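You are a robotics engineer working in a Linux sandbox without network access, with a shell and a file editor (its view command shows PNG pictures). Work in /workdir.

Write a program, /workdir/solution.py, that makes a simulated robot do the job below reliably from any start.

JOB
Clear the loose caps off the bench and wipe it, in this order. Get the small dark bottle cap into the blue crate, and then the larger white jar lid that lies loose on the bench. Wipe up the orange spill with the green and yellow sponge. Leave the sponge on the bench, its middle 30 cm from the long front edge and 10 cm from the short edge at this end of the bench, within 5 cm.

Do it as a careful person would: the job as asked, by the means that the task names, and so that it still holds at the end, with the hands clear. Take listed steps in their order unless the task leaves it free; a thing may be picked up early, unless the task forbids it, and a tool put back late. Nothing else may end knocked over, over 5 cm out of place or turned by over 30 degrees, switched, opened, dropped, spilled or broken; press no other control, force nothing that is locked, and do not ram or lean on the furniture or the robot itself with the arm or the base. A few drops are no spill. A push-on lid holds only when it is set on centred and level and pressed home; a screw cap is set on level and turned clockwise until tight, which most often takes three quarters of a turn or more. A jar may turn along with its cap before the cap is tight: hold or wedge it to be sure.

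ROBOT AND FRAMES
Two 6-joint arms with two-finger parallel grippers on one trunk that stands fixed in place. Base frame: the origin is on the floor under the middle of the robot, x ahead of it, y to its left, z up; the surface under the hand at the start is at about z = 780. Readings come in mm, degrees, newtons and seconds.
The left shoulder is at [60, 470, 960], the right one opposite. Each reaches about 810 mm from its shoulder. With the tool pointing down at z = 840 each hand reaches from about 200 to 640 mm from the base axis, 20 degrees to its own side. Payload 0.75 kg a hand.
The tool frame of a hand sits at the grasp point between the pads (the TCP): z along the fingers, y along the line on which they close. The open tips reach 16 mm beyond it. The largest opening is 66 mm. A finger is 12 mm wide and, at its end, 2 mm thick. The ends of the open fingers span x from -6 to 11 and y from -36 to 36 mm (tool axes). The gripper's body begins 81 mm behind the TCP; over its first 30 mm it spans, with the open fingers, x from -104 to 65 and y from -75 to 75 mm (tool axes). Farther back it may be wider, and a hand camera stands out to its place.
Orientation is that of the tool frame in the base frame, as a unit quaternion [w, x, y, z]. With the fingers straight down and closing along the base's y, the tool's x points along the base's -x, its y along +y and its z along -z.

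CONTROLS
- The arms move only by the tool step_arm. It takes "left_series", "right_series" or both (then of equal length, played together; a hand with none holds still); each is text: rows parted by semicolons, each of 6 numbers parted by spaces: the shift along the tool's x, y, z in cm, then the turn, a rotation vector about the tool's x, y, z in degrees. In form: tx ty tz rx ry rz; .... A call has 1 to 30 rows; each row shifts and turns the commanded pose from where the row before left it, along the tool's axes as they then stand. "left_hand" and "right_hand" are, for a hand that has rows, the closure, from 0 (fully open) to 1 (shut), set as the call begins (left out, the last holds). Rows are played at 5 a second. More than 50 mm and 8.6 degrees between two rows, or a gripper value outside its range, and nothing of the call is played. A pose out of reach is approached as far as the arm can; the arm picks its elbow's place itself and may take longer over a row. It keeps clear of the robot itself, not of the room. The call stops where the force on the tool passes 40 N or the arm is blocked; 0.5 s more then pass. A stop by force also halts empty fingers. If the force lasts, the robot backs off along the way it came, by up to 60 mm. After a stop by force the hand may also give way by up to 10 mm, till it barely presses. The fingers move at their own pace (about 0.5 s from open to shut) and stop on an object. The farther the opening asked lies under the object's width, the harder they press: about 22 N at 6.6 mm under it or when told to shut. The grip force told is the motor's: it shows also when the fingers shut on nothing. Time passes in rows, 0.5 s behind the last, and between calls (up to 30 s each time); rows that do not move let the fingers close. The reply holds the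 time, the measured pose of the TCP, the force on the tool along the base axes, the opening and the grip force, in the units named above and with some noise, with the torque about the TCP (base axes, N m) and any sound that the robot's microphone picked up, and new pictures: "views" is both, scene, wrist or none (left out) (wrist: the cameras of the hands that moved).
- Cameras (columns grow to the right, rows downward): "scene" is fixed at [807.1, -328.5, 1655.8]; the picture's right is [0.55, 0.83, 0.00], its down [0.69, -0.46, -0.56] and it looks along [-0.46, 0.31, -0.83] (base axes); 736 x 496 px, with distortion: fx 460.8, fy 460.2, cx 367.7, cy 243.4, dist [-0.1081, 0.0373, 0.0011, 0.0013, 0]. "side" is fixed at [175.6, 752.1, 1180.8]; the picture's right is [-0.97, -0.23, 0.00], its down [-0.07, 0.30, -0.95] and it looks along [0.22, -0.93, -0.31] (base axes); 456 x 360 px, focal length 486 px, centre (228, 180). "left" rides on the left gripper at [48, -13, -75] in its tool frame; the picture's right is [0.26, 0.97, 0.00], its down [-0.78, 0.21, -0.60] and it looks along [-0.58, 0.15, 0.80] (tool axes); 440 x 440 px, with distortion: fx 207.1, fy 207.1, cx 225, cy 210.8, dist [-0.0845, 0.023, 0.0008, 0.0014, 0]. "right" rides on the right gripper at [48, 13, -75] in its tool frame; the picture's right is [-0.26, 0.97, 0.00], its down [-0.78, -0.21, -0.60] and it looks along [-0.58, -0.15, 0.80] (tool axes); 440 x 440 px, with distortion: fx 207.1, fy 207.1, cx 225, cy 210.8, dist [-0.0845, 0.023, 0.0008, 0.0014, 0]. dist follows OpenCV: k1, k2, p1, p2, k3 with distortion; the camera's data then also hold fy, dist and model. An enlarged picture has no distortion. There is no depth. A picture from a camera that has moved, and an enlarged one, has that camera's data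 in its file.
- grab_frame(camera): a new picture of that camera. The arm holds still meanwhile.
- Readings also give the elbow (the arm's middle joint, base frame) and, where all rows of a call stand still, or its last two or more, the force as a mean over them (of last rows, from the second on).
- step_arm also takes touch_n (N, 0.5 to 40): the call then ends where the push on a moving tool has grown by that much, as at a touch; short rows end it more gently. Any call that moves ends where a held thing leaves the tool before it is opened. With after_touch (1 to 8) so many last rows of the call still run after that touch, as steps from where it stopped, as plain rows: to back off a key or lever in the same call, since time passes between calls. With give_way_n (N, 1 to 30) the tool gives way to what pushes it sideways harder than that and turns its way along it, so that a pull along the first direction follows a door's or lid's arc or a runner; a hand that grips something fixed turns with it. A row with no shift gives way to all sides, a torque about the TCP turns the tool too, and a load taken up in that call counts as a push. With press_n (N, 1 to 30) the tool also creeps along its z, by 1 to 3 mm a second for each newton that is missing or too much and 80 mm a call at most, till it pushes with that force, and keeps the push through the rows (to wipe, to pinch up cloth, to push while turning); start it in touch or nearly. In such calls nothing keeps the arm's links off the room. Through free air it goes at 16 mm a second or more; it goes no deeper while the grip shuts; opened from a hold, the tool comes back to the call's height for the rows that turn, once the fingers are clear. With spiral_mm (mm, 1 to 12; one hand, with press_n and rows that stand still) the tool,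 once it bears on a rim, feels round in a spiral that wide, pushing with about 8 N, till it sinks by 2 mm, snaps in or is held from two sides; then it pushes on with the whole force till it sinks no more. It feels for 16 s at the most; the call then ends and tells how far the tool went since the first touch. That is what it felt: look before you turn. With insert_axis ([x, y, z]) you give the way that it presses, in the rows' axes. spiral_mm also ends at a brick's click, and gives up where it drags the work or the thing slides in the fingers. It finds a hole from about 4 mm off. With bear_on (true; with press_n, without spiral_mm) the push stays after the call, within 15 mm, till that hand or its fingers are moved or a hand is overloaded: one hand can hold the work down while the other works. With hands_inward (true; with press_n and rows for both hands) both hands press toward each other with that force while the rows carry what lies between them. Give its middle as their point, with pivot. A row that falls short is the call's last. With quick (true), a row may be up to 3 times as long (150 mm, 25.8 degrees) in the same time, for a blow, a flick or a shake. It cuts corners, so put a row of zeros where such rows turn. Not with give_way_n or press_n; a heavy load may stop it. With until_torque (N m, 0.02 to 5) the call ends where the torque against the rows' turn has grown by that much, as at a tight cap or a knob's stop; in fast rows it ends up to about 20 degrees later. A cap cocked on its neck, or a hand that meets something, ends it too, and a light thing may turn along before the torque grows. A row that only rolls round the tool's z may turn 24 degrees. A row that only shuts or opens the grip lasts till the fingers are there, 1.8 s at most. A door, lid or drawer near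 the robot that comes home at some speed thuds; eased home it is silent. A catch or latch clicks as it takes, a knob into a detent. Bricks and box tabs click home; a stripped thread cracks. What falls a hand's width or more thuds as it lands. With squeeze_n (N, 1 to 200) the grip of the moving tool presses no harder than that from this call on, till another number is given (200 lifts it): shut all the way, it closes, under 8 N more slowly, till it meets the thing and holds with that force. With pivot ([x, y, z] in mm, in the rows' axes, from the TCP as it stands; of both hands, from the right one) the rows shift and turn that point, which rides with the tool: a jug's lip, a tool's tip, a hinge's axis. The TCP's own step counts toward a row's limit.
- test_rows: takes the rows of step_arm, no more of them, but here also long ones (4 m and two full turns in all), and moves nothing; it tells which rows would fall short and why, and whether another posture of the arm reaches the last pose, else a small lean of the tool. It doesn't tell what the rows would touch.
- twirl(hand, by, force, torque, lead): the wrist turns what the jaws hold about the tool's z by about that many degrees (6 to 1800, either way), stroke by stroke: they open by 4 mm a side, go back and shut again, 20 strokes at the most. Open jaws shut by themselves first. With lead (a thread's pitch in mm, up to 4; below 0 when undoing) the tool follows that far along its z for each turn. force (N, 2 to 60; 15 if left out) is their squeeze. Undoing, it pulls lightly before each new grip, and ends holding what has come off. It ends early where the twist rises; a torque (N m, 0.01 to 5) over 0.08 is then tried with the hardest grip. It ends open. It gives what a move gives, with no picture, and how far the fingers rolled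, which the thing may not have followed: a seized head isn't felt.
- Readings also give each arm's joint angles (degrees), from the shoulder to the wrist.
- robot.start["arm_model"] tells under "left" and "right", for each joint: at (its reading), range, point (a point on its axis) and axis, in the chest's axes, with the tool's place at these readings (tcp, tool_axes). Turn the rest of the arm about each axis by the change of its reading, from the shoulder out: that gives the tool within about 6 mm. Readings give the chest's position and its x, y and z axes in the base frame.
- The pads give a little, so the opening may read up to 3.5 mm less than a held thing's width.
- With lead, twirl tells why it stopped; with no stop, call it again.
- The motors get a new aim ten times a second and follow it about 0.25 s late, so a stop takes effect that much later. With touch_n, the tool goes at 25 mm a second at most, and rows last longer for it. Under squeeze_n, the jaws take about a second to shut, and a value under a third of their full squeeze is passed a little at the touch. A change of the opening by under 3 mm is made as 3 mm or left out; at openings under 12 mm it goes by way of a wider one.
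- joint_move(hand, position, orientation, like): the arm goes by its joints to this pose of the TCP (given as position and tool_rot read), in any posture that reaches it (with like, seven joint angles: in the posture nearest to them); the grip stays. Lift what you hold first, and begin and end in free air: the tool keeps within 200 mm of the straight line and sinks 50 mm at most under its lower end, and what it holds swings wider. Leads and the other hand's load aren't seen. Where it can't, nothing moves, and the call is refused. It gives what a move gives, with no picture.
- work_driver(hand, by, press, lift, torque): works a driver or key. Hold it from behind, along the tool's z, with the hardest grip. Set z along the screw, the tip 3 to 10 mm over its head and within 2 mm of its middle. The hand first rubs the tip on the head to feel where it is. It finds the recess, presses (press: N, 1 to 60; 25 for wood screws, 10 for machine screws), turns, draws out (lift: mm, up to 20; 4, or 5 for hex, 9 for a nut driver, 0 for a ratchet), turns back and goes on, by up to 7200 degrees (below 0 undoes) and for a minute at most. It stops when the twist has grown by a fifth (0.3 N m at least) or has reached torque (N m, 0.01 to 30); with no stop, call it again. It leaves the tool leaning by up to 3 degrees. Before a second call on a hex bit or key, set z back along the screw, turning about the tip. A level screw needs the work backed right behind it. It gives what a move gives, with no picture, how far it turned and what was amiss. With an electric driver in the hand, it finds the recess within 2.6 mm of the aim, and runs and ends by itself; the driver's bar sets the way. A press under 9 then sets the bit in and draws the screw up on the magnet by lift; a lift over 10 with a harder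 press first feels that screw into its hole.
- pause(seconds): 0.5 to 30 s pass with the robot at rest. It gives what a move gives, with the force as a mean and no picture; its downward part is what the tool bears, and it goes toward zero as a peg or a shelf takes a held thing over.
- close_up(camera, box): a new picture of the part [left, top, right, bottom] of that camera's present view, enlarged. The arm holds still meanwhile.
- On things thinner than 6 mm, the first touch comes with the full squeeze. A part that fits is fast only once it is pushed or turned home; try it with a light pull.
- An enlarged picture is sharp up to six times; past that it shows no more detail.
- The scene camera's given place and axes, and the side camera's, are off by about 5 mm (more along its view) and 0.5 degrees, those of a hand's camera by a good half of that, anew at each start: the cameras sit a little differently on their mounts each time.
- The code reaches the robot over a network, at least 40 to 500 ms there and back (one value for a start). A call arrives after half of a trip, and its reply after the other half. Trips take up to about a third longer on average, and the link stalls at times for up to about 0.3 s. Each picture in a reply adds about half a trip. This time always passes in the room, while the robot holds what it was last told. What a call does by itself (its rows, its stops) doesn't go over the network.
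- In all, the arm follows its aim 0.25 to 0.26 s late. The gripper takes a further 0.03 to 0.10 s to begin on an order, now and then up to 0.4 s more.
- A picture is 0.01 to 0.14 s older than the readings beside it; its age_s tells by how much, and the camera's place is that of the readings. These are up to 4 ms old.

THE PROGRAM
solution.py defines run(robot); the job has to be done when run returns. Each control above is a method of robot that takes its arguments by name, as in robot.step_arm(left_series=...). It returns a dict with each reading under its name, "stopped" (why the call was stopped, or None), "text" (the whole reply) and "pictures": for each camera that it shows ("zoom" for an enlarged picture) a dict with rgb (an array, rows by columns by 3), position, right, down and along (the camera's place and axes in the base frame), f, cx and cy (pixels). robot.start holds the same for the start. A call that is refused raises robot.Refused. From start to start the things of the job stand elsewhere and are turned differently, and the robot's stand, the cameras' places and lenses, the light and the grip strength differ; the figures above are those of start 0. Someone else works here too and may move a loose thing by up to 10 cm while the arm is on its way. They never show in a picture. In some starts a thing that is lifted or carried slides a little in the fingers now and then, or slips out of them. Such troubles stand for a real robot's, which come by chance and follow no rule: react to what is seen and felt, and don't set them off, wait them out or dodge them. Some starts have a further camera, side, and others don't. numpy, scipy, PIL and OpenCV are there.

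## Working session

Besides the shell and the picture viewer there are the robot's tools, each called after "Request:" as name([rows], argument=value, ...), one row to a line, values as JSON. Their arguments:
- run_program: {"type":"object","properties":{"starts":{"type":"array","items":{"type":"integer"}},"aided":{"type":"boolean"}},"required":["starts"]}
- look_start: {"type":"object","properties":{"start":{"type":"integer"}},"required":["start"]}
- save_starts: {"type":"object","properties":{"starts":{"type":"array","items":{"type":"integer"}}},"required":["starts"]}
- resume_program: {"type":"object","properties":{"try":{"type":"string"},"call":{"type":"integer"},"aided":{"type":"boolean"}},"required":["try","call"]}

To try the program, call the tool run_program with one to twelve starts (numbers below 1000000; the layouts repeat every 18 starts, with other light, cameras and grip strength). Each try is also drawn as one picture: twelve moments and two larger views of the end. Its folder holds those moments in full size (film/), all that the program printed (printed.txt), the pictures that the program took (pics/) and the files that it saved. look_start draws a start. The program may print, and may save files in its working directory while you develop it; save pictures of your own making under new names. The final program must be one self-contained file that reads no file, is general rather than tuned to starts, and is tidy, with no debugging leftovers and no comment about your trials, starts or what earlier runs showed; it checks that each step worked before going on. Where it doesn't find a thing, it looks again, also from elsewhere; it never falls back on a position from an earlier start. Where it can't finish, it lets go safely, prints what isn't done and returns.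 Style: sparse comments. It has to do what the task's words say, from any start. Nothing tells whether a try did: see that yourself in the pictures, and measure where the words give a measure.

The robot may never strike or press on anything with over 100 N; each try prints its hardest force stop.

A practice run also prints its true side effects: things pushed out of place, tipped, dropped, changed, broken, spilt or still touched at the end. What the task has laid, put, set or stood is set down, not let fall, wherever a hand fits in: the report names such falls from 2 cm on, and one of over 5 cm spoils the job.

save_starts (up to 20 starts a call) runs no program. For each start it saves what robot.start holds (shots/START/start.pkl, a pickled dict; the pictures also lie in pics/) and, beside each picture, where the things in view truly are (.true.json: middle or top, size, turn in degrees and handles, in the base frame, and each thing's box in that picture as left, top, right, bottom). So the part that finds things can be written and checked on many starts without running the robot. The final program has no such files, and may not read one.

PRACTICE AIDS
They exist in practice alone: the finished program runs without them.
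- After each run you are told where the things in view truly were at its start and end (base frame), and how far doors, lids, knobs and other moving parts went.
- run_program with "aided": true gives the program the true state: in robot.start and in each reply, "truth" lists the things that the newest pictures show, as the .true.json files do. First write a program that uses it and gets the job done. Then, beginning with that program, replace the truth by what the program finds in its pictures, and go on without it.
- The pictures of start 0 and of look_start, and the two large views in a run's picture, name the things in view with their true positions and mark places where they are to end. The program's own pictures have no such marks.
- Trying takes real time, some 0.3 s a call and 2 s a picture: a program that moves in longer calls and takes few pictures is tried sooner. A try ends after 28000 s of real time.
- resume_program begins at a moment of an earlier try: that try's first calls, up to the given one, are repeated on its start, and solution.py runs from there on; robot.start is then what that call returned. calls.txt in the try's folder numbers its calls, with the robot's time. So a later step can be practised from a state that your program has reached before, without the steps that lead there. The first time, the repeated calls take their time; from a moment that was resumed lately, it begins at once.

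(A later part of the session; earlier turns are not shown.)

View /workdir/pics/m0.png

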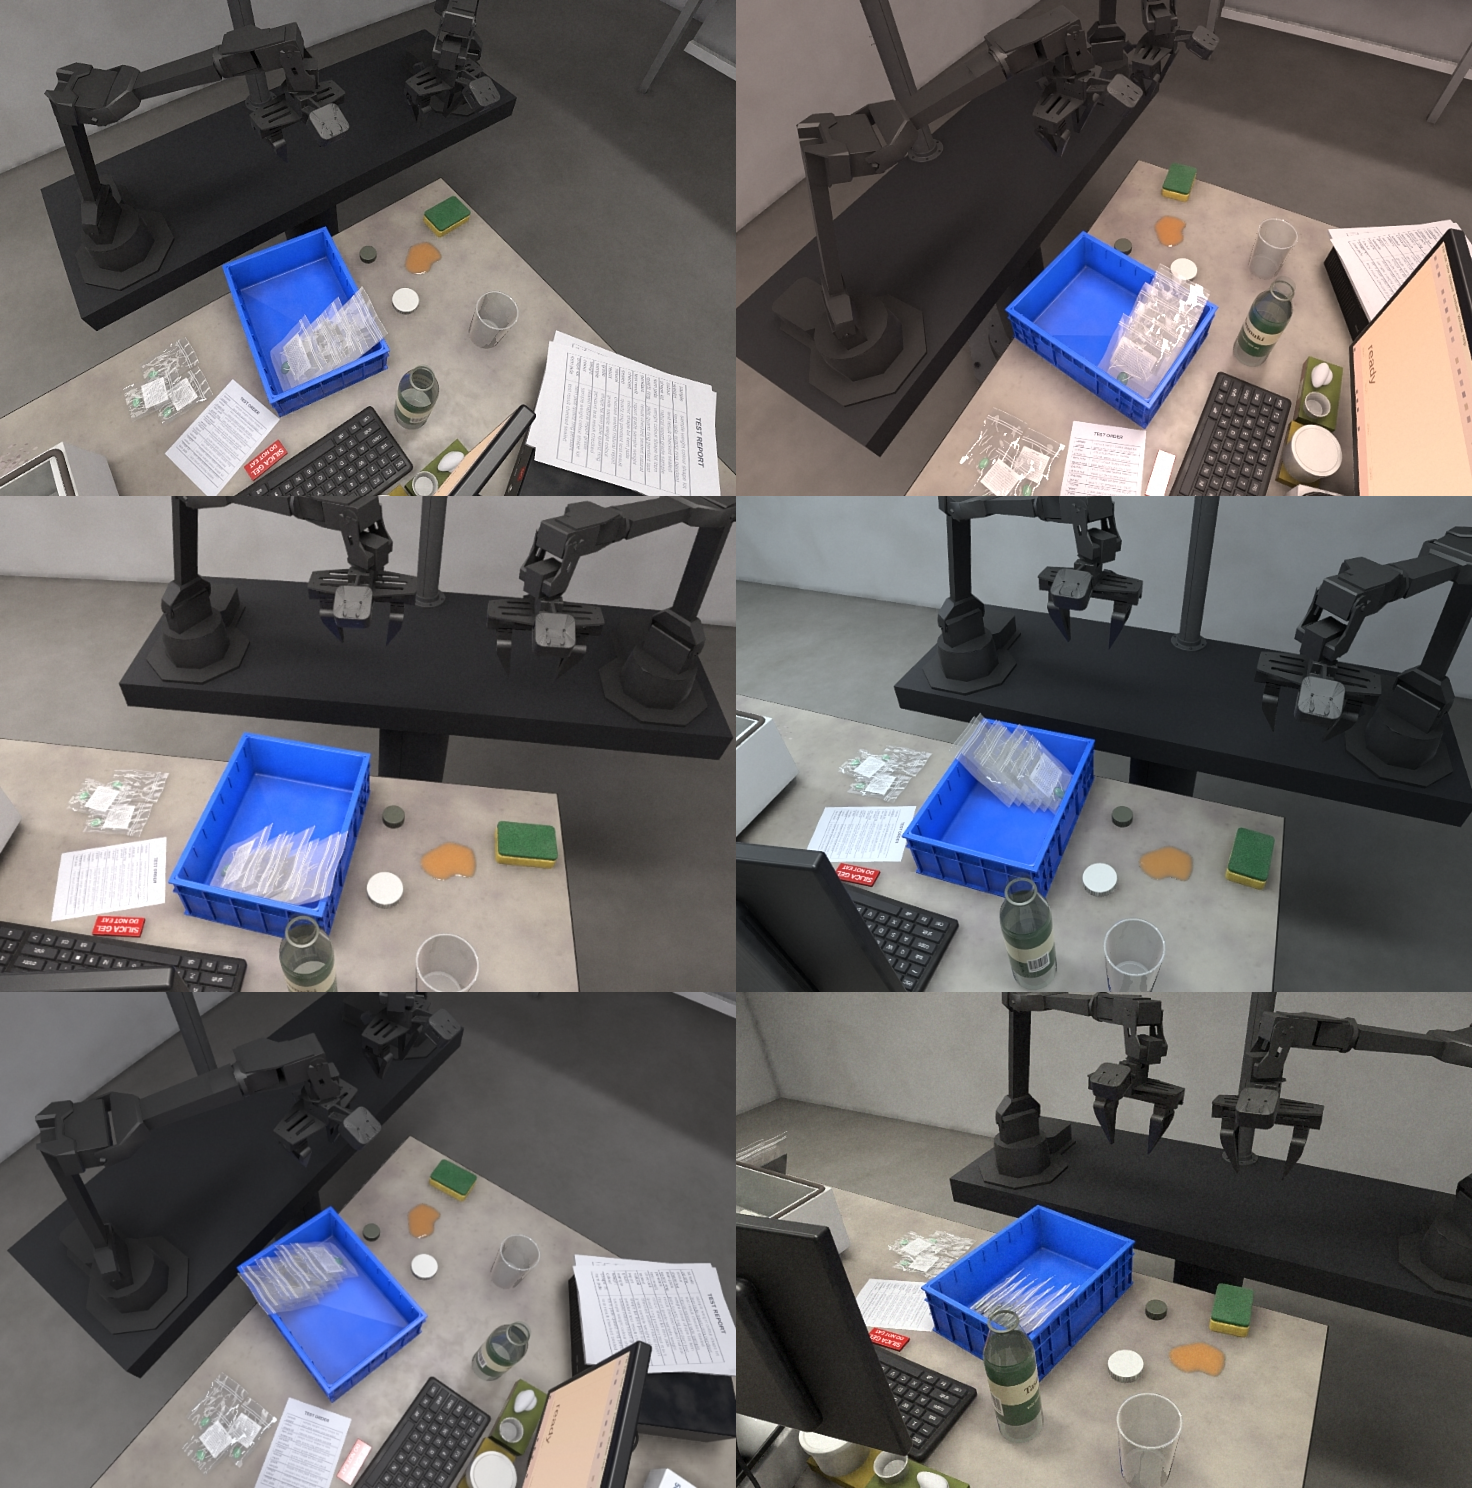

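View /workdir/pics/m1.png

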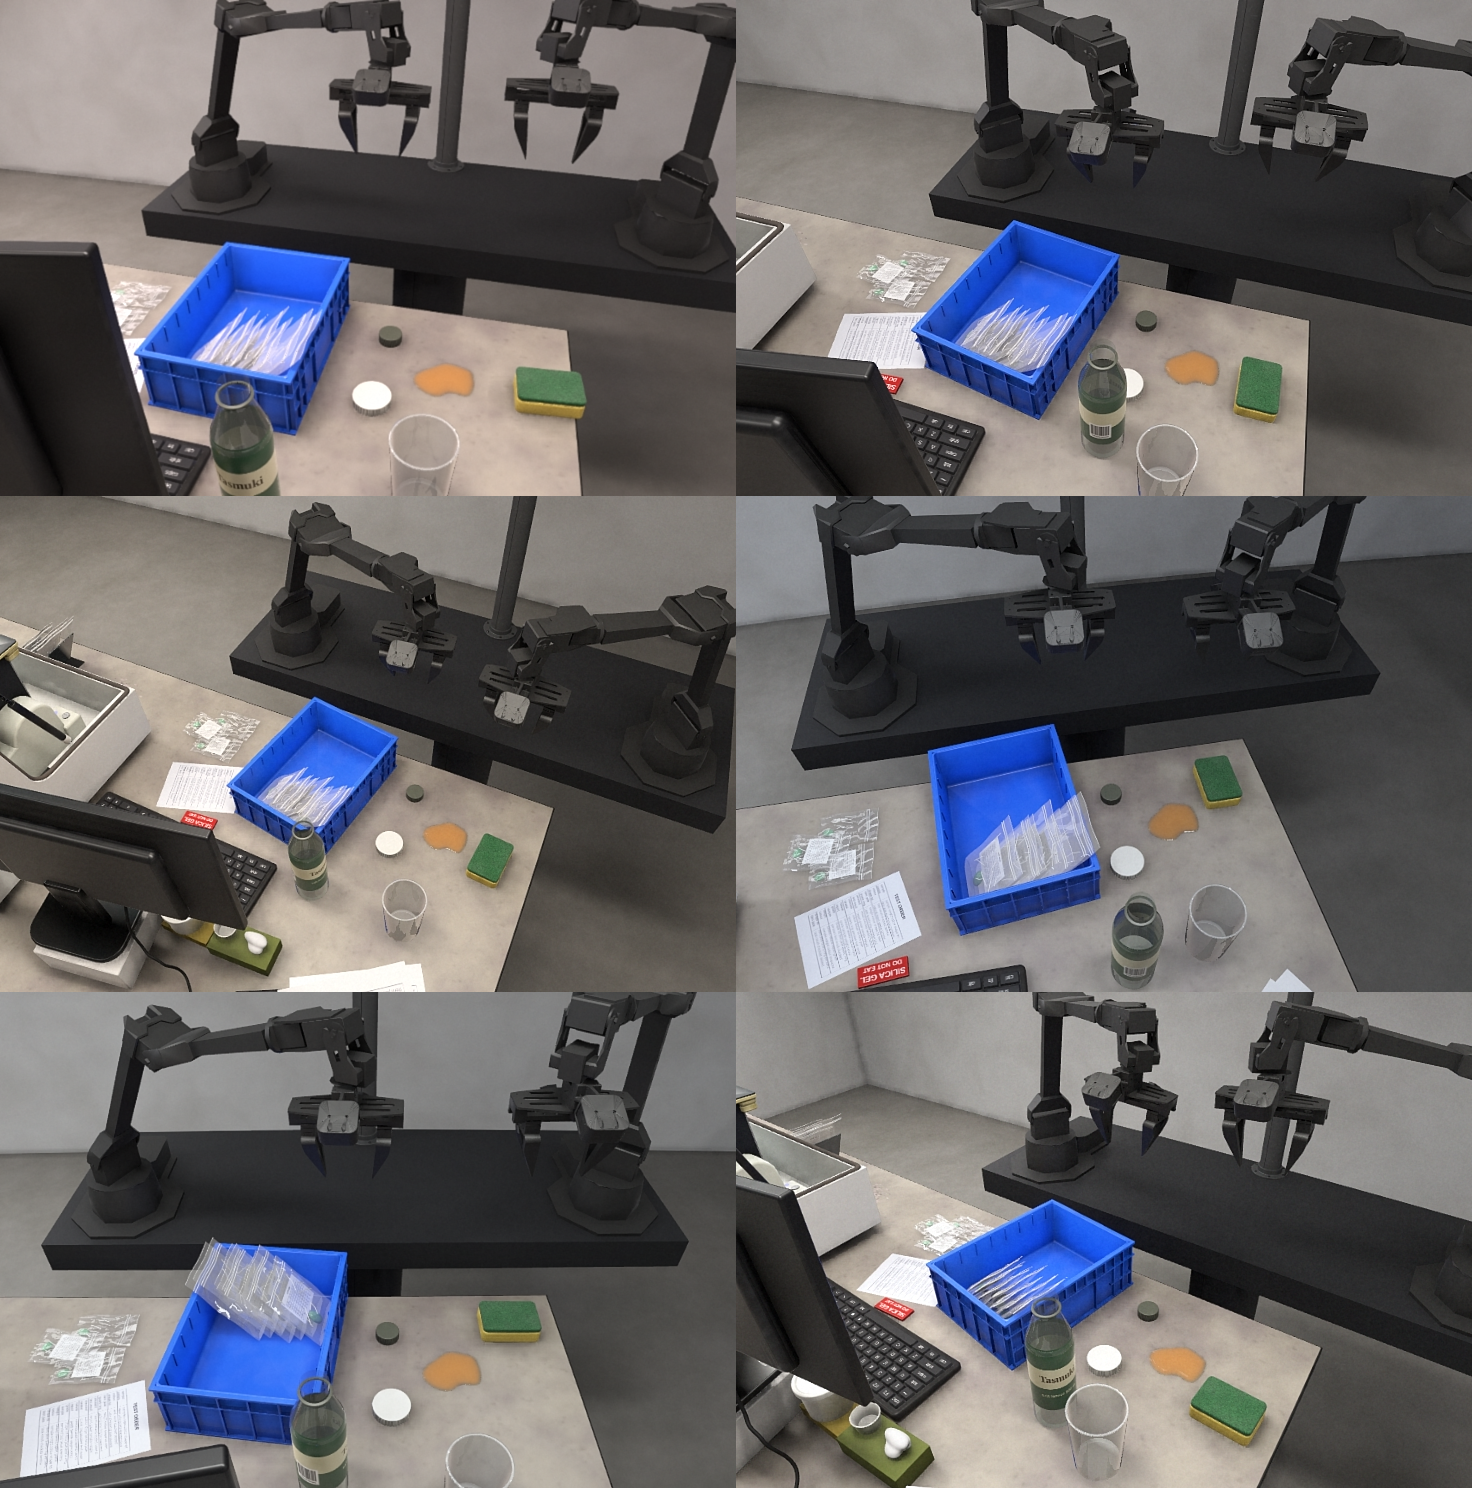

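View /workdir/pics/m2.png

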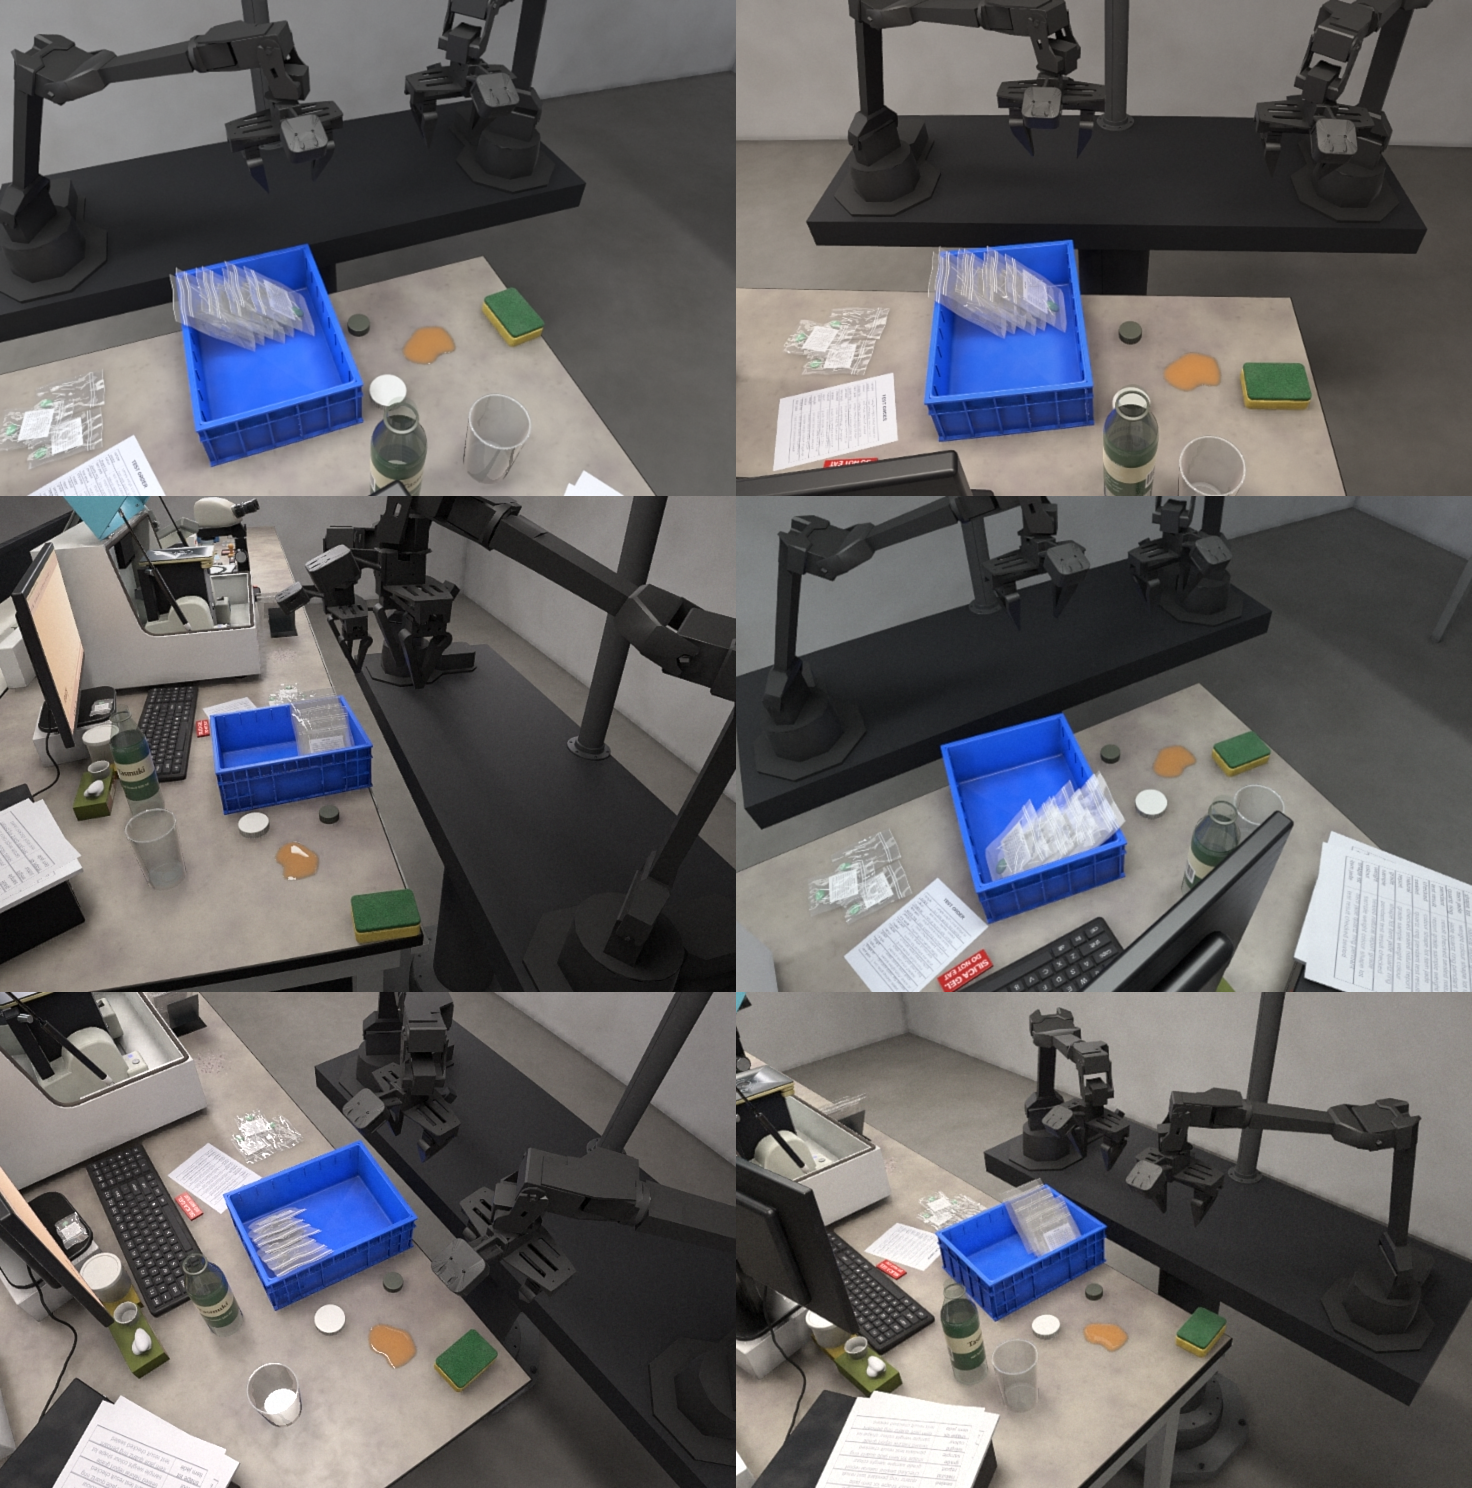

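```bash
cd /workdir; python -c "
from PIL import Image
M=Image.new('RGB',(440*4,440*2))
for i,s in enumerate([3,7,12,14]):
    M.paste(Image.open(f'shots/{s}/pics/000_left.png'),(440*i,0))
    M.paste(Image.open(f'shots/{s}/pics/000_right.png'),(440*i,440))
M.save('pics/h.png')
"
cat > fitcam.py <<'E'
import json,pickle,numpy as np,cv2
from scipy.optimize import least_squares
from scipy.spatial.transform import Rotation as Ro
np.set_printoptions(precision=1,suppress=True,linewidth=160)
def proj(c,P,dr,dp,dist=True):
    R=Ro.from_rotvec(np.radians(dr)).as_matrix()@np.array([c['right'],c['down'],c['along']]).T
    q=(P-np.array(c['position'])-dp)@R
    x,y=q[:,0]/q[:,2],q[:,1]/q[:,2]
    k1,k2,p1,p2,k3=c.get('dist',np.zeros(5))
    r2=x*x+y*y;k=1+k1*r2+k2*r2*r2
    return np.c_[c['f']*(x*k+2*p1*x*y+p2*(r2+2*x*x))+c['cx'],c.get('fy',c['f'])*(y*k+p1*(r2+2*y*y)+2*p2*x*y)+c['cy']]
def pts(t):
    s=np.array(t['size'])/2
    a=np.linspace(0,2*np.pi,48)
    if t['name']=='lid': P=np.r_[np.c_[s[0]*np.cos(a),s[0]*np.sin(a),a*0+s[2]],np.c_[s[0]*np.cos(a),s[0]*np.sin(a),a*0-s[2]]]
    else: P=np.array([[i,j,k] for i in(-1,1) for j in (-1,1) for k in (-1,1)])*s
    return P@Ro.from_euler('z',t['yaw'],degrees=True).as_matrix().T+t['centre']
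def fit(c,T):
    H,W=c['rgb'].shape[:2]
    T=[t for t in T if t['name'] in('lid','sample crate')]
    def res(x):
        r=[]
        for t in T:
            u=proj(c,pts(t),x[:3],x[3:]);b=np.r_[u.min(0),u.max(0)];B=np.array(t['box'])
            ok=(B>2)&(B<np.array([W,H,W,H])-2)
            if ok.all(): r+=list((b-B)*(1 if t['name']=='lid' else .5))
        return np.r_[r,x[3:]/10,x[:3]/10]
    o=least_squares(res,np.zeros(6));return o.x,len(o.fun)-6,np.sqrt(np.mean(o.fun**2))
if __name__=='__main__':
  for s in range(18):
    st=pickle.load(open(f'shots/{s}/start.pkl','rb'))
    out=[]
    for n in('scene','left','right'):
        c=st['pictures'][n]
        x,k,e=fit(c,json.load(open(f'shots/{s}/pics/000_{n}.true.json'))['things'])
        out.append(f"{n} f{c['f']:.0f} {x} n{k} e{e:.1f}")
    print(s,*out)
    q=st['left_tool_rot'];R=Ro.from_quat(np.roll(q,-1)).as_matrix();c=st['pictures']['left']
    print('     ',(c['position']-st['left_position'])@R,np.round(c['along']@R*100),c['rgb'].shape,c['cx'],c['cy'],st['pictures']['scene']['rgb'].shape, st['pictures'].get('side',{}).get('position'))
E
python fitcam.py
```

```text
Traceback (most recent call last):
  File "/workdir/fitcam.py", line 35, in <module>
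    x,k,e=fit(c,json.load(open(f'shots/{s}/pics/000_{n}.true.json'))['things'])
          ~~~^^^^^^^^^^^^^^^^^^^^^^^^^^^^^^^^^^^^^^^^^^^^^^^^^^^^^^^^^^^^^^^^^^
  File "/workdir/fitcam.py", line 28, in fit
    o=least_squares(res,np.zeros(6));return o.x,len(o.fun)-6,np.sqrt(np.mean(o.fun**2))
  File "/workdir/fitcam.py", line 24, in res
    u=proj(c,pts(t),x[:3],x[3:]);b=np.r_[u.min(0),u.max(0)];B=np.array(t['box'])
                                                                       ~^^^^^^^
KeyError: 'box'
```

View /workdir/pics/h.png

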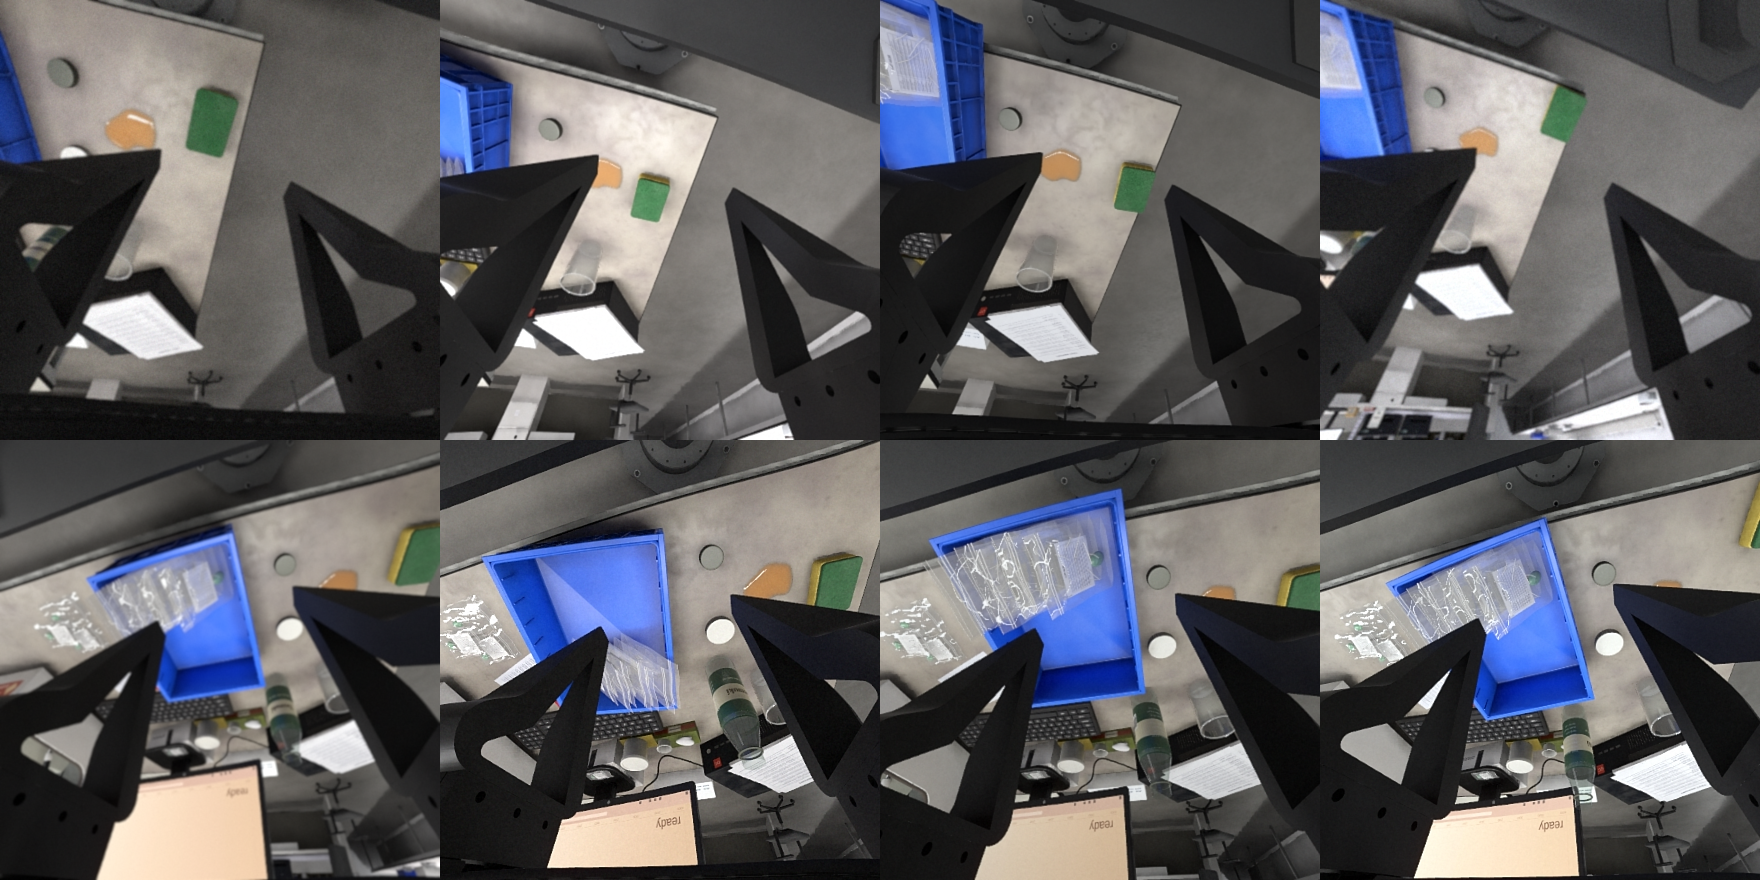

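```bash
cd /workdir; sed -i "s/T=\[t for t in T if t\['name'\] in('lid','sample crate')\]/T=[t for t in T if t['name'] in('lid','sample crate') and 'box' in t]/" fitcam.py; python fitcam.py
```

```text
0 scene f461 [-0.1  0.2 -0.6  1.6 -0.6  3.1] n12 e0.3 left f207 [-3.6  2.4 -0.2  0.  -0.5  0.1] n4 e0.2 right f207 [-1.5  0.7  1.3 -2.5 -2.3 -2.1] n12 e0.2
      [ 48.1 -12.9 -73.8] [-58.  15.  80.] (440, 440, 3) 225.0 210.8 (496, 736, 3) [ 175.6  752.1 1180.8]
1 scene f476 [-0.3  0.   0.4 -0.9 -4.4  4.5] n12 e0.2 left f207 [ 5.8 -3.2 -1.   0.3 -1.4 -4. ] n4 e0.4 right f207 [ 3.3  3.3  1.6 -2.   1.5  4.4] n12 e0.2
      [ 48.  -12.6 -74. ] [-58.  15.  80.] (440, 440, 3) 225.0 210.8 (496, 736, 3) [ 228.4  792.3 1171. ]
2 scene f580 [0.4 0.3 0.6 6.  0.9 2.1] n12 e1.1 left f207 [ 0.6 -1.8 -0.4  0.8 -1.1 -2.2] n4 e0.2 right f207 [ 1.5  2.4 -0.3  4.2 -4.5  4.7] n12 e0.3
      [ 48.2 -13.2 -73.6] [-58.  15.  80.] (440, 440, 3) 225.0 210.8 (496, 736, 3) [-185.8  495.7 1290.6]
3 scene f529 [ 1.   1.1  0.5  8.5  0.1 -1.4] n12 e1.1 left f207 [  0.9  -1.9  -0.5 -37.8  16.6  32.7] n8 e3.4 right f207 [-0.8 -1.8  0.9  0.7  3.6 -2.9] n12 e0.4
      [ 48.4 -12.8 -73.9] [-58.  15.  80.] (440, 440, 3) 225.0 210.8 (496, 736, 3) [ 139.7  758.1 1155.4]
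4 scene f471 [ 0.4  0.1 -0.1  1.8 -1.8  6. ] n12 e0.3 left f207 [-2.4  0.4 -0.2  1.1 -2.  -3.5] n4 e0.3 right f207 [-1.   0.7 -2.2 -2.2 -1.1  3.1] n12 e0.2
      [ 48.2 -12.6 -73.6] [-58.  15.  80.] (440, 440, 3) 225.0 210.8 (496, 736, 3) [ 782.5  936.7 1354.6]
5 scene f520 [ 0.3  0.5  0.4  8.9  1.9 -2.7] n12 e0.7 left f207 [ 1.8 -3.2  1.6  1.8 -1.  -4.6] n4 e0.3 right f207 [  0.9  -4.3   0.4   4.1 -22.3   3.2] n12 e2.0
      [ 48.3 -12.8 -73.8] [-58.  15.  80.] (440, 440, 3) 225.0 210.8 (496, 736, 3) [ 393.2  682.1 1320.2]
6 scene f584 [ 0.1  0.6 -0.4  2.5  0.8 -2.5] n12 e0.2 left f207 [-0.8 -1.6 -0.5  0.9 -1.3 -1.9] n4 e0.2 right f207 [-0.9 -1.8  3.2 -0.1  0.3  4.3] n12 e0.3
      [ 48.3 -13.  -74. ] [-58.  15.  80.] (440, 440, 3) 225.0 210.8 (496, 736, 3) [-226.4  524.9 1202.6]
7 scene f541 [ -0.8   0.1  -2.1   9.1 -19.9   9.3] n12 e2.8 left f207 [ 0.7  1.1 -1.5  0.6 -1.1 -2.7] n4 e0.2 right f207 [ 2.1  0.9  1.1 -5.7 -1.5  3.3] n12 e0.3
      [ 48.2 -12.9 -73.7] [-58.  15.  80.] (440, 440, 3) 225.0 210.8 (496, 736, 3) [ 932.5  800.7 1475.5]
8 scene f608 [ 0.5 -0.1  0.9  3.7 -1.6 -0.6] n12 e0.9 left f207 [ 0.2 -1.3 -2.3  1.3 -3.8 -8.4] n4 e0.5 right f207 [-0.9  0.1  6.8 -0.9  4.7  3.5] n12 e0.5
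      [ 48.2 -12.9 -73.8] [-58.  15.  80.] (440, 440, 3) 225.0 210.8 (496, 736, 3) [  62.9  712.4 1117.5]
9 scene f540 [-0.3  0.   0.2  3.5  0.4  4. ] n12 e0.3 left f207 [ 0.9  2.5 -2.2 -0.6 -0.6 -1.5] n4 e0.2 right f207 [ 0.4  1.5 -2.9  2.6 -2.3  0.9] n12 e0.4
      [ 48.3 -12.8 -73.8] [-58.  15.  80.] (440, 440, 3) 225.0 210.8 (496, 736, 3) [ 956.7  409.7 1250.7]
10 scene f578 [ 0.5  0.8 -0.6 -1.7 -1.9 -4.6] n12 e0.4 left f207 [  1.3  -3.1   1.  -21.6   4.2  14.8] n8 e1.8 right f207 [ 1.4 -0.9 -5.1 -5.   6.3  5. ] n12 e0.4
      [ 48.2 -13.  -74. ] [-58.  15.  80.] (440, 440, 3) 225.0 210.8 (496, 736, 3) [-282.4  493.4 1287.7]
11 scene f523 [-0.5 -0.   0.4 -1.5 -2.7 -1.6] n12 e0.3 left f207 [ 1.6 -2.6  1.7  2.1 -1.2 -5.8] n4 e0.4 right f207 [-5.3 -0.6  4.8  6.9 -7.2 -0.9] n12 e1.1
      [ 48.2 -12.8 -73.8] [-58.  15.  80.] (440, 440, 3) 225.0 210.8 (496, 736, 3) [ 226.6 1095.8 1288.7]
12 scene f553 [ 0.4  1.1 -0.3  2.4  0.3  1.3] n12 e0.2 left f207 [-1.2  2.8 -0.5 -0.5  0.3  1.2] n4 e0.1 right f207 [ 0.6  0.3  3.4 -3.4 -0.5 -5.5] n12 e0.3
      [ 48.2 -12.9 -73.9] [-58.  15.  80.] (440, 440, 3) 225.0 210.8 (496, 736, 3) [ 946.2  441.5 1323.5]
13 scene f583 [-1.5  1.3 -0.5 37.2 10.4 -3.2] n12 e2.9 left f207 [ 0.6  2.2 -4.2 -0.2 -1.5 -2.6] n4 e0.4 right f207 [  1.6   4.3   0.4  36.6 -25.7  24.1] n12 e4.3
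      [ 48.3 -12.9 -73.8] [-58.  15.  80.] (440, 440, 3) 225.0 210.8 (496, 736, 3) [ 532.1  810.3 1146.4]
14 scene f509 [-0.5  0.1  0.2  2.7  1.7 -2.1] n12 e0.3 left f207 [ -0.3  -3.9   6.4 -45.   17.1  41.5] n8 e4.2 right f207 [-0.2  1.   1.7 -1.  -4.3  0. ] n12 e0.3
      [ 48.1 -13.  -73.5] [-58.  16.  80.] (440, 440, 3) 225.0 210.8 (496, 736, 3) [1071.3  232.7 1331.1]
15 scene f526 [-0.2  0.3 -0.3  8.9 -5.2  6.8] n12 e0.5 left f207 [-1.2 -1.  -0.5  0.3 -0.7 -1.5] n4 e0.1 right f207 [-1.5 -1.5  5.7 -0.6 -3.6 -0.8] n12 e0.5
      [ 48.2 -12.9 -74. ] [-58.  15.  80.] (440, 440, 3) 225.0 210.8 (496, 736, 3) [ 487.   804.3 1204.8]
16 scene f513 [-0.   0.5  0.3  0.4  1.8 -0.9] n12 e0.3 left f207 [ 2.6  0.  -1.9  0.6 -2.7 -6.2] n4 e0.4 right f207 [-2.6  0.6  2.5  3.7 -0.6 -0.9] n12 e0.2
      [ 48. -13. -74.] [-57.  15.  80.] (440, 440, 3) 225.0 210.8 (496, 736, 3) [ 809.4  604.6 1114.6]
17 scene f608 [ 0.4 -0.2  0.1  2.5  3.3  2.5] n12 e0.2 left f207 [ 3.5 -0.3 -2.2  0.1 -2.5 -6.3] n4 e0.4 right f207 [-1.3  0.9 -2.4  1.2  0.9  2.7] n12 e0.3
      [ 48.  -12.7 -73.7] [-58.  16.  80.] (440, 440, 3) 225.0 210.8 (496, 736, 3) [ 290.3  792.1 1183.1]
```

```bash
cd /workdir; cat > solution.py <<'E'
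import numpy as np, pickle
from scipy.spatial.transform import Rotation as Ro
np.set_printoptions(precision=1,suppress=True,linewidth=160)
def run(robot):
    log=[robot.start]
    def call(name,**k):
        try:
            r=getattr(robot,name)(**k)
        except robot.Refused as e:
            print('REFUSED',name,e);return
        log.append(r)
        print('>>',name,{a:(b if len(str(b))<60 else str(b)[:60]) for a,b in k.items()})
        if 'left_position' in r:
            R=Ro.from_quat(np.roll(r['left_tool_rot'],-1))*Ro.from_euler('y',180,degrees=True)
            print('   ',r['t'],r['left_position'],R.as_rotvec(degrees=True),r['left_contact_force'],r['left_opening'],r['stopped'])
        return r
    rows=lambda v,n:';'.join([v]*n)
    r=call('step_arm',left_series=rows('0 0 0 0 0 0',2));print(r['text'])
    call('step_arm',left_series=rows('0 0 0 0 0 0',2))
    call('step_arm',left_series=rows('0 0 0 0 0 0',2))
    r=call('close_up',camera='side',box=[150,0,330,140]);print(r['text'],{k:v for k,v in r['pictures']['zoom'].items() if k!='rgb'},r['pictures']['zoom']['rgb'].shape,r.keys())
    r=call('close_up',camera='left',box=[110,40,330,260]);print(r['text'],{k:v for k,v in r['pictures']['zoom'].items() if k!='rgb'},r['pictures']['zoom']['rgb'].shape)
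    r=call('close_up',camera='scene',box=[210,170,540,440]);print(r['text'],{k:v for k,v in r['pictures']['zoom'].items() if k!='rgb'},r['pictures']['zoom']['rgb'].shape)
    r=call('grab_frame',camera='scene');print(r['text'])
    r=call('test_rows',left_series='-40 0 20 0 0 0');print(r)
    call('step_arm',left_series=rows('0 -2 3 0 0 0',4))
    call('step_arm',left_series=rows('0 0 0 0 0 0',2))
    call('step_arm',left_series=rows('0 2 -3 0 0 0',4))
    call('step_arm',left_series=rows('0 -2 3 0 0 0',4))
    for i in range(4): call('step_arm',left_series=rows('0.2 0 0 0 0 0',1))
    for i in range(4): call('step_arm',left_series=rows('-0.2 0 0 0 0 0',1))
    for i in range(4): call('step_arm',left_series=rows('0 0.2 0 0 0 0',1))
    for i in range(4): call('step_arm',left_series=rows('0 -0.2 0 0 0 0',1))
    call('step_arm',left_series=rows('0 0 3 0 0 0',4),views='both')
    r=call('close_up',camera='side',box=[100,100,330,330])
    r=call('step_arm',left_series=rows('0 0 0.3 0 0 0',20),touch_n=4);print(r['text'])
    call('step_arm',left_series=rows('0 0 0 0 0 0',2))
    for i in range(4): call('step_arm',left_series=rows('0 0 0.2 0 0 0',1))
    for i in range(8): call('step_arm',left_series=rows('0 0 -0.2 0 0 0',1))
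    call('step_arm',left_series=rows('0 0 -2 0 0 0',3))
    call('step_arm',left_series=rows('0 0 0 0 0 15',6))
    r=call('close_up',camera='side',box=[100,50,330,280])
    call('step_arm',left_series=rows('0 0 0 0 0 -15',12))
    r=call('close_up',camera='side',box=[100,50,330,280])
    pickle.dump(log,open('log.pkl','wb'))
E
```

```text
(no output)
```

Request:
run_program(starts=[0], aided=true)

```text
start 0: the program ran to its end; ended at 61 s after 49 calls; force stops 0; side effects: sponge was laid on the spill, not wiped over it; picture: runs/002_start0/film.png
truly, at the start (base frame, mm): lid middle [350.0, -20.0, 788.0], turned -90.0 degrees; sample crate middle [421.0, -221.0, 830.0], turned -99.0 degrees; lid middle [490.0, -20.0, 787.0], turned -90.0 degrees; sponge middle [370.0, 190.0, 796.0]; lab bench middle [727.0, -1615.0, 390.0], turned -90.0 degrees; sample bag middle [505.0, -167.0, 845.0], turned -9.0 degrees; sample bag middle [509.0, -182.0, 848.0], turned -9.0 degrees; sample bag middle [498.0, -216.0, 845.0], turned -9.0 degrees; sample bag middle [512.0, -205.0, 841.0], turned -9.0 degrees; sample bag middle [500.0, -240.0, 837.0], turned -9.0 degrees; sample bag middle [504.0, -253.0, 842.0], turned -9.0 degrees; sample bag middle [489.0, -274.0, 836.0], turned -9.0 degrees; drinking glass middle [639.0, 71.0, 838.0], turned -90.0 degrees
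truly, at the end (base frame, mm): lid middle [350.0, -20.0, 788.0], turned -90.0 degrees; sample crate middle [421.0, -221.0, 830.0], turned -99.0 degrees; lid middle [490.0, -20.0, 787.0], turned -90.0 degrees; sponge middle [370.0, 190.0, 796.0]; lab bench middle [727.0, -1615.0, 390.0], turned -90.0 degrees; sample bag middle [505.0, -167.0, 845.0], turned -9.0 degrees; drinking glass middle [639.0, 71.0, 838.0], turned -90.0 degrees; sample bag middle [509.0, -182.0, 848.0], turned -9.0 degrees; sample bag middle [512.0, -205.0, 841.0], turned -9.0 degrees; sample bag middle [498.0, -216.0, 845.0], turned -9.0 degrees; sample bag middle [500.0, -240.0, 837.0], turned -9.0 degrees; sample bag middle [504.0, -253.0, 842.0], turned -9.0 degrees; sample bag middle [489.0, -274.0, 836.0], turned -9.0 degrees; drink bottle middle [680.0, -147.0, 892.0], turned -158.0 degrees
234.0]
left joints allow a turn about the tool's z of: [230.0, -120.0]
chest position: [0.0, 0.1, 959.9]
chest axes: [[1.0, 0.0, 0.0], [0.0, 1.0, 0.0], [0.0, 0.0, 1.0]]
stopped in row 15 (left hand): the force on the tool changed by as much as was asked; the commanded pose now lies on the row's line, as far along as the tool got
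>> step_arm {'left_series': '0 0 0 0 0 0;0 0 0 0 0 0'}
    39.0 [316.2, 83.0, 794.7] [ 0.1  0.1 -0.1] [-3.1, 3.8, -0.5] 65.9 None
>> step_arm {'left_series': '0 0 0.2 0 0 0'}
    40.1 [316.3, 82.9, 794.7] [ 0.1  0.1 -0.1] [-1.0, 2.5, 2.3] 65.9 None
>> step_arm {'left_series': '0 0 0.2 0 0 0'}
    41.2 [316.8, 82.5, 794.5] [-0.1 -0.   0. ] [-2.4, 2.5, 3.8] 65.9 None
>> step_arm {'left_series': '0 0 0.2 0 0 0'}
    42.3 [317.2, 82.1, 794.4] [-0.2 -0.1  0. ] [-1.8, 2.4, 6.3] 65.9 None
>> step_arm {'left_series': '0 0 0.2 0 0 0'}
    43.5 [317.3, 82.1, 794.4] [-0.2 -0.1  0. ] [-1.0, 2.0, 11.4] 65.9 None
>> step_arm {'left_series': '0 0 -0.2 0 0 0'}
    44.6 [317.3, 82.1, 794.4] [-0.2 -0.1  0.1] [-2.1, 2.4, 8.2] 65.9 None
>> step_arm {'left_series': '0 0 -0.2 0 0 0'}
    45.7 [317.3, 82.0, 794.4] [-0.2 -0.1  0.1] [-2.7, 3.1, 5.8] 65.9 None
>> step_arm {'left_series': '0 0 -0.2 0 0 0'}
    46.8 [317.2, 82.1, 794.4] [-0.2 -0.1  0.1] [-1.4, 3.1, 4.0] 65.9 None
>> step_arm {'left_series': '0 0 -0.2 0 0 0'}
    48.0 [317.1, 82.2, 794.4] [-0.2 -0.   0.1] [-2.1, 2.8, -0.7] 65.9 None
>> step_arm {'left_series': '0 0 -0.2 0 0 0'}
    49.1 [316.8, 82.6, 794.4] [ 0.  -0.   0.1] [-0.7, 0.4, -0.8] 65.9 None
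>> step_arm {'left_series': '0 0 -0.2 0 0 0'}
    50.2 [316.1, 83.6, 794.6] [0.2 0.2 0.1] [0.5, -0.9, -3.1] 65.9 None
>> step_arm {'left_series': '0 0 -0.2 0 0 0'}
    51.3 [315.8, 84.1, 794.7] [ 0.3  0.3 -0. ] [-0.5, -1.2, -2.7] 65.9 None
>> step_arm {'left_series': '0 0 -0.2 0 0 0'}
    52.4 [315.3, 85.0, 794.9] [ 0.6  0.5 -0. ] [0.0, -0.8, -5.8] 65.9 None
>> step_arm {'left_series': '0 0 -2 0 0 0;0 0 -2 0 0 0;0 0 -2 0 0 0'}
    54.0 [313.4, 86.6, 848.3] [ 1.3  1.  -0. ] [-0.5, 1.5, -8.1] 65.9 None
>> step_arm {'left_series': '0 0 0 0 0 15;0 0 0 0 0 15;0 0 0 0 0 15;0 0 0 0 0 15;0 0 0 0 '}
    56.1 [314.6, 86.2, 851.1] [  0.5   1.8 -89.2] [0.2, 0.1, -7.5] 65.9 None
>> close_up {'camera': 'side', 'box': [100, 50, 330, 280]}
>> step_arm {'left_series': '0 0 0 0 0 -15;0 0 0 0 0 -15;0 0 0 0 0 -15;0 0 0 0 0 -15;0 0 '}
    60.0 [315.2, 85.6, 852.4] [ 1.5 -0.4 89.3] [0.4, -2.0, -5.5] 65.9 None
>> close_up {'camera': 'side', 'box': [100, 50, 330, 280]}
```

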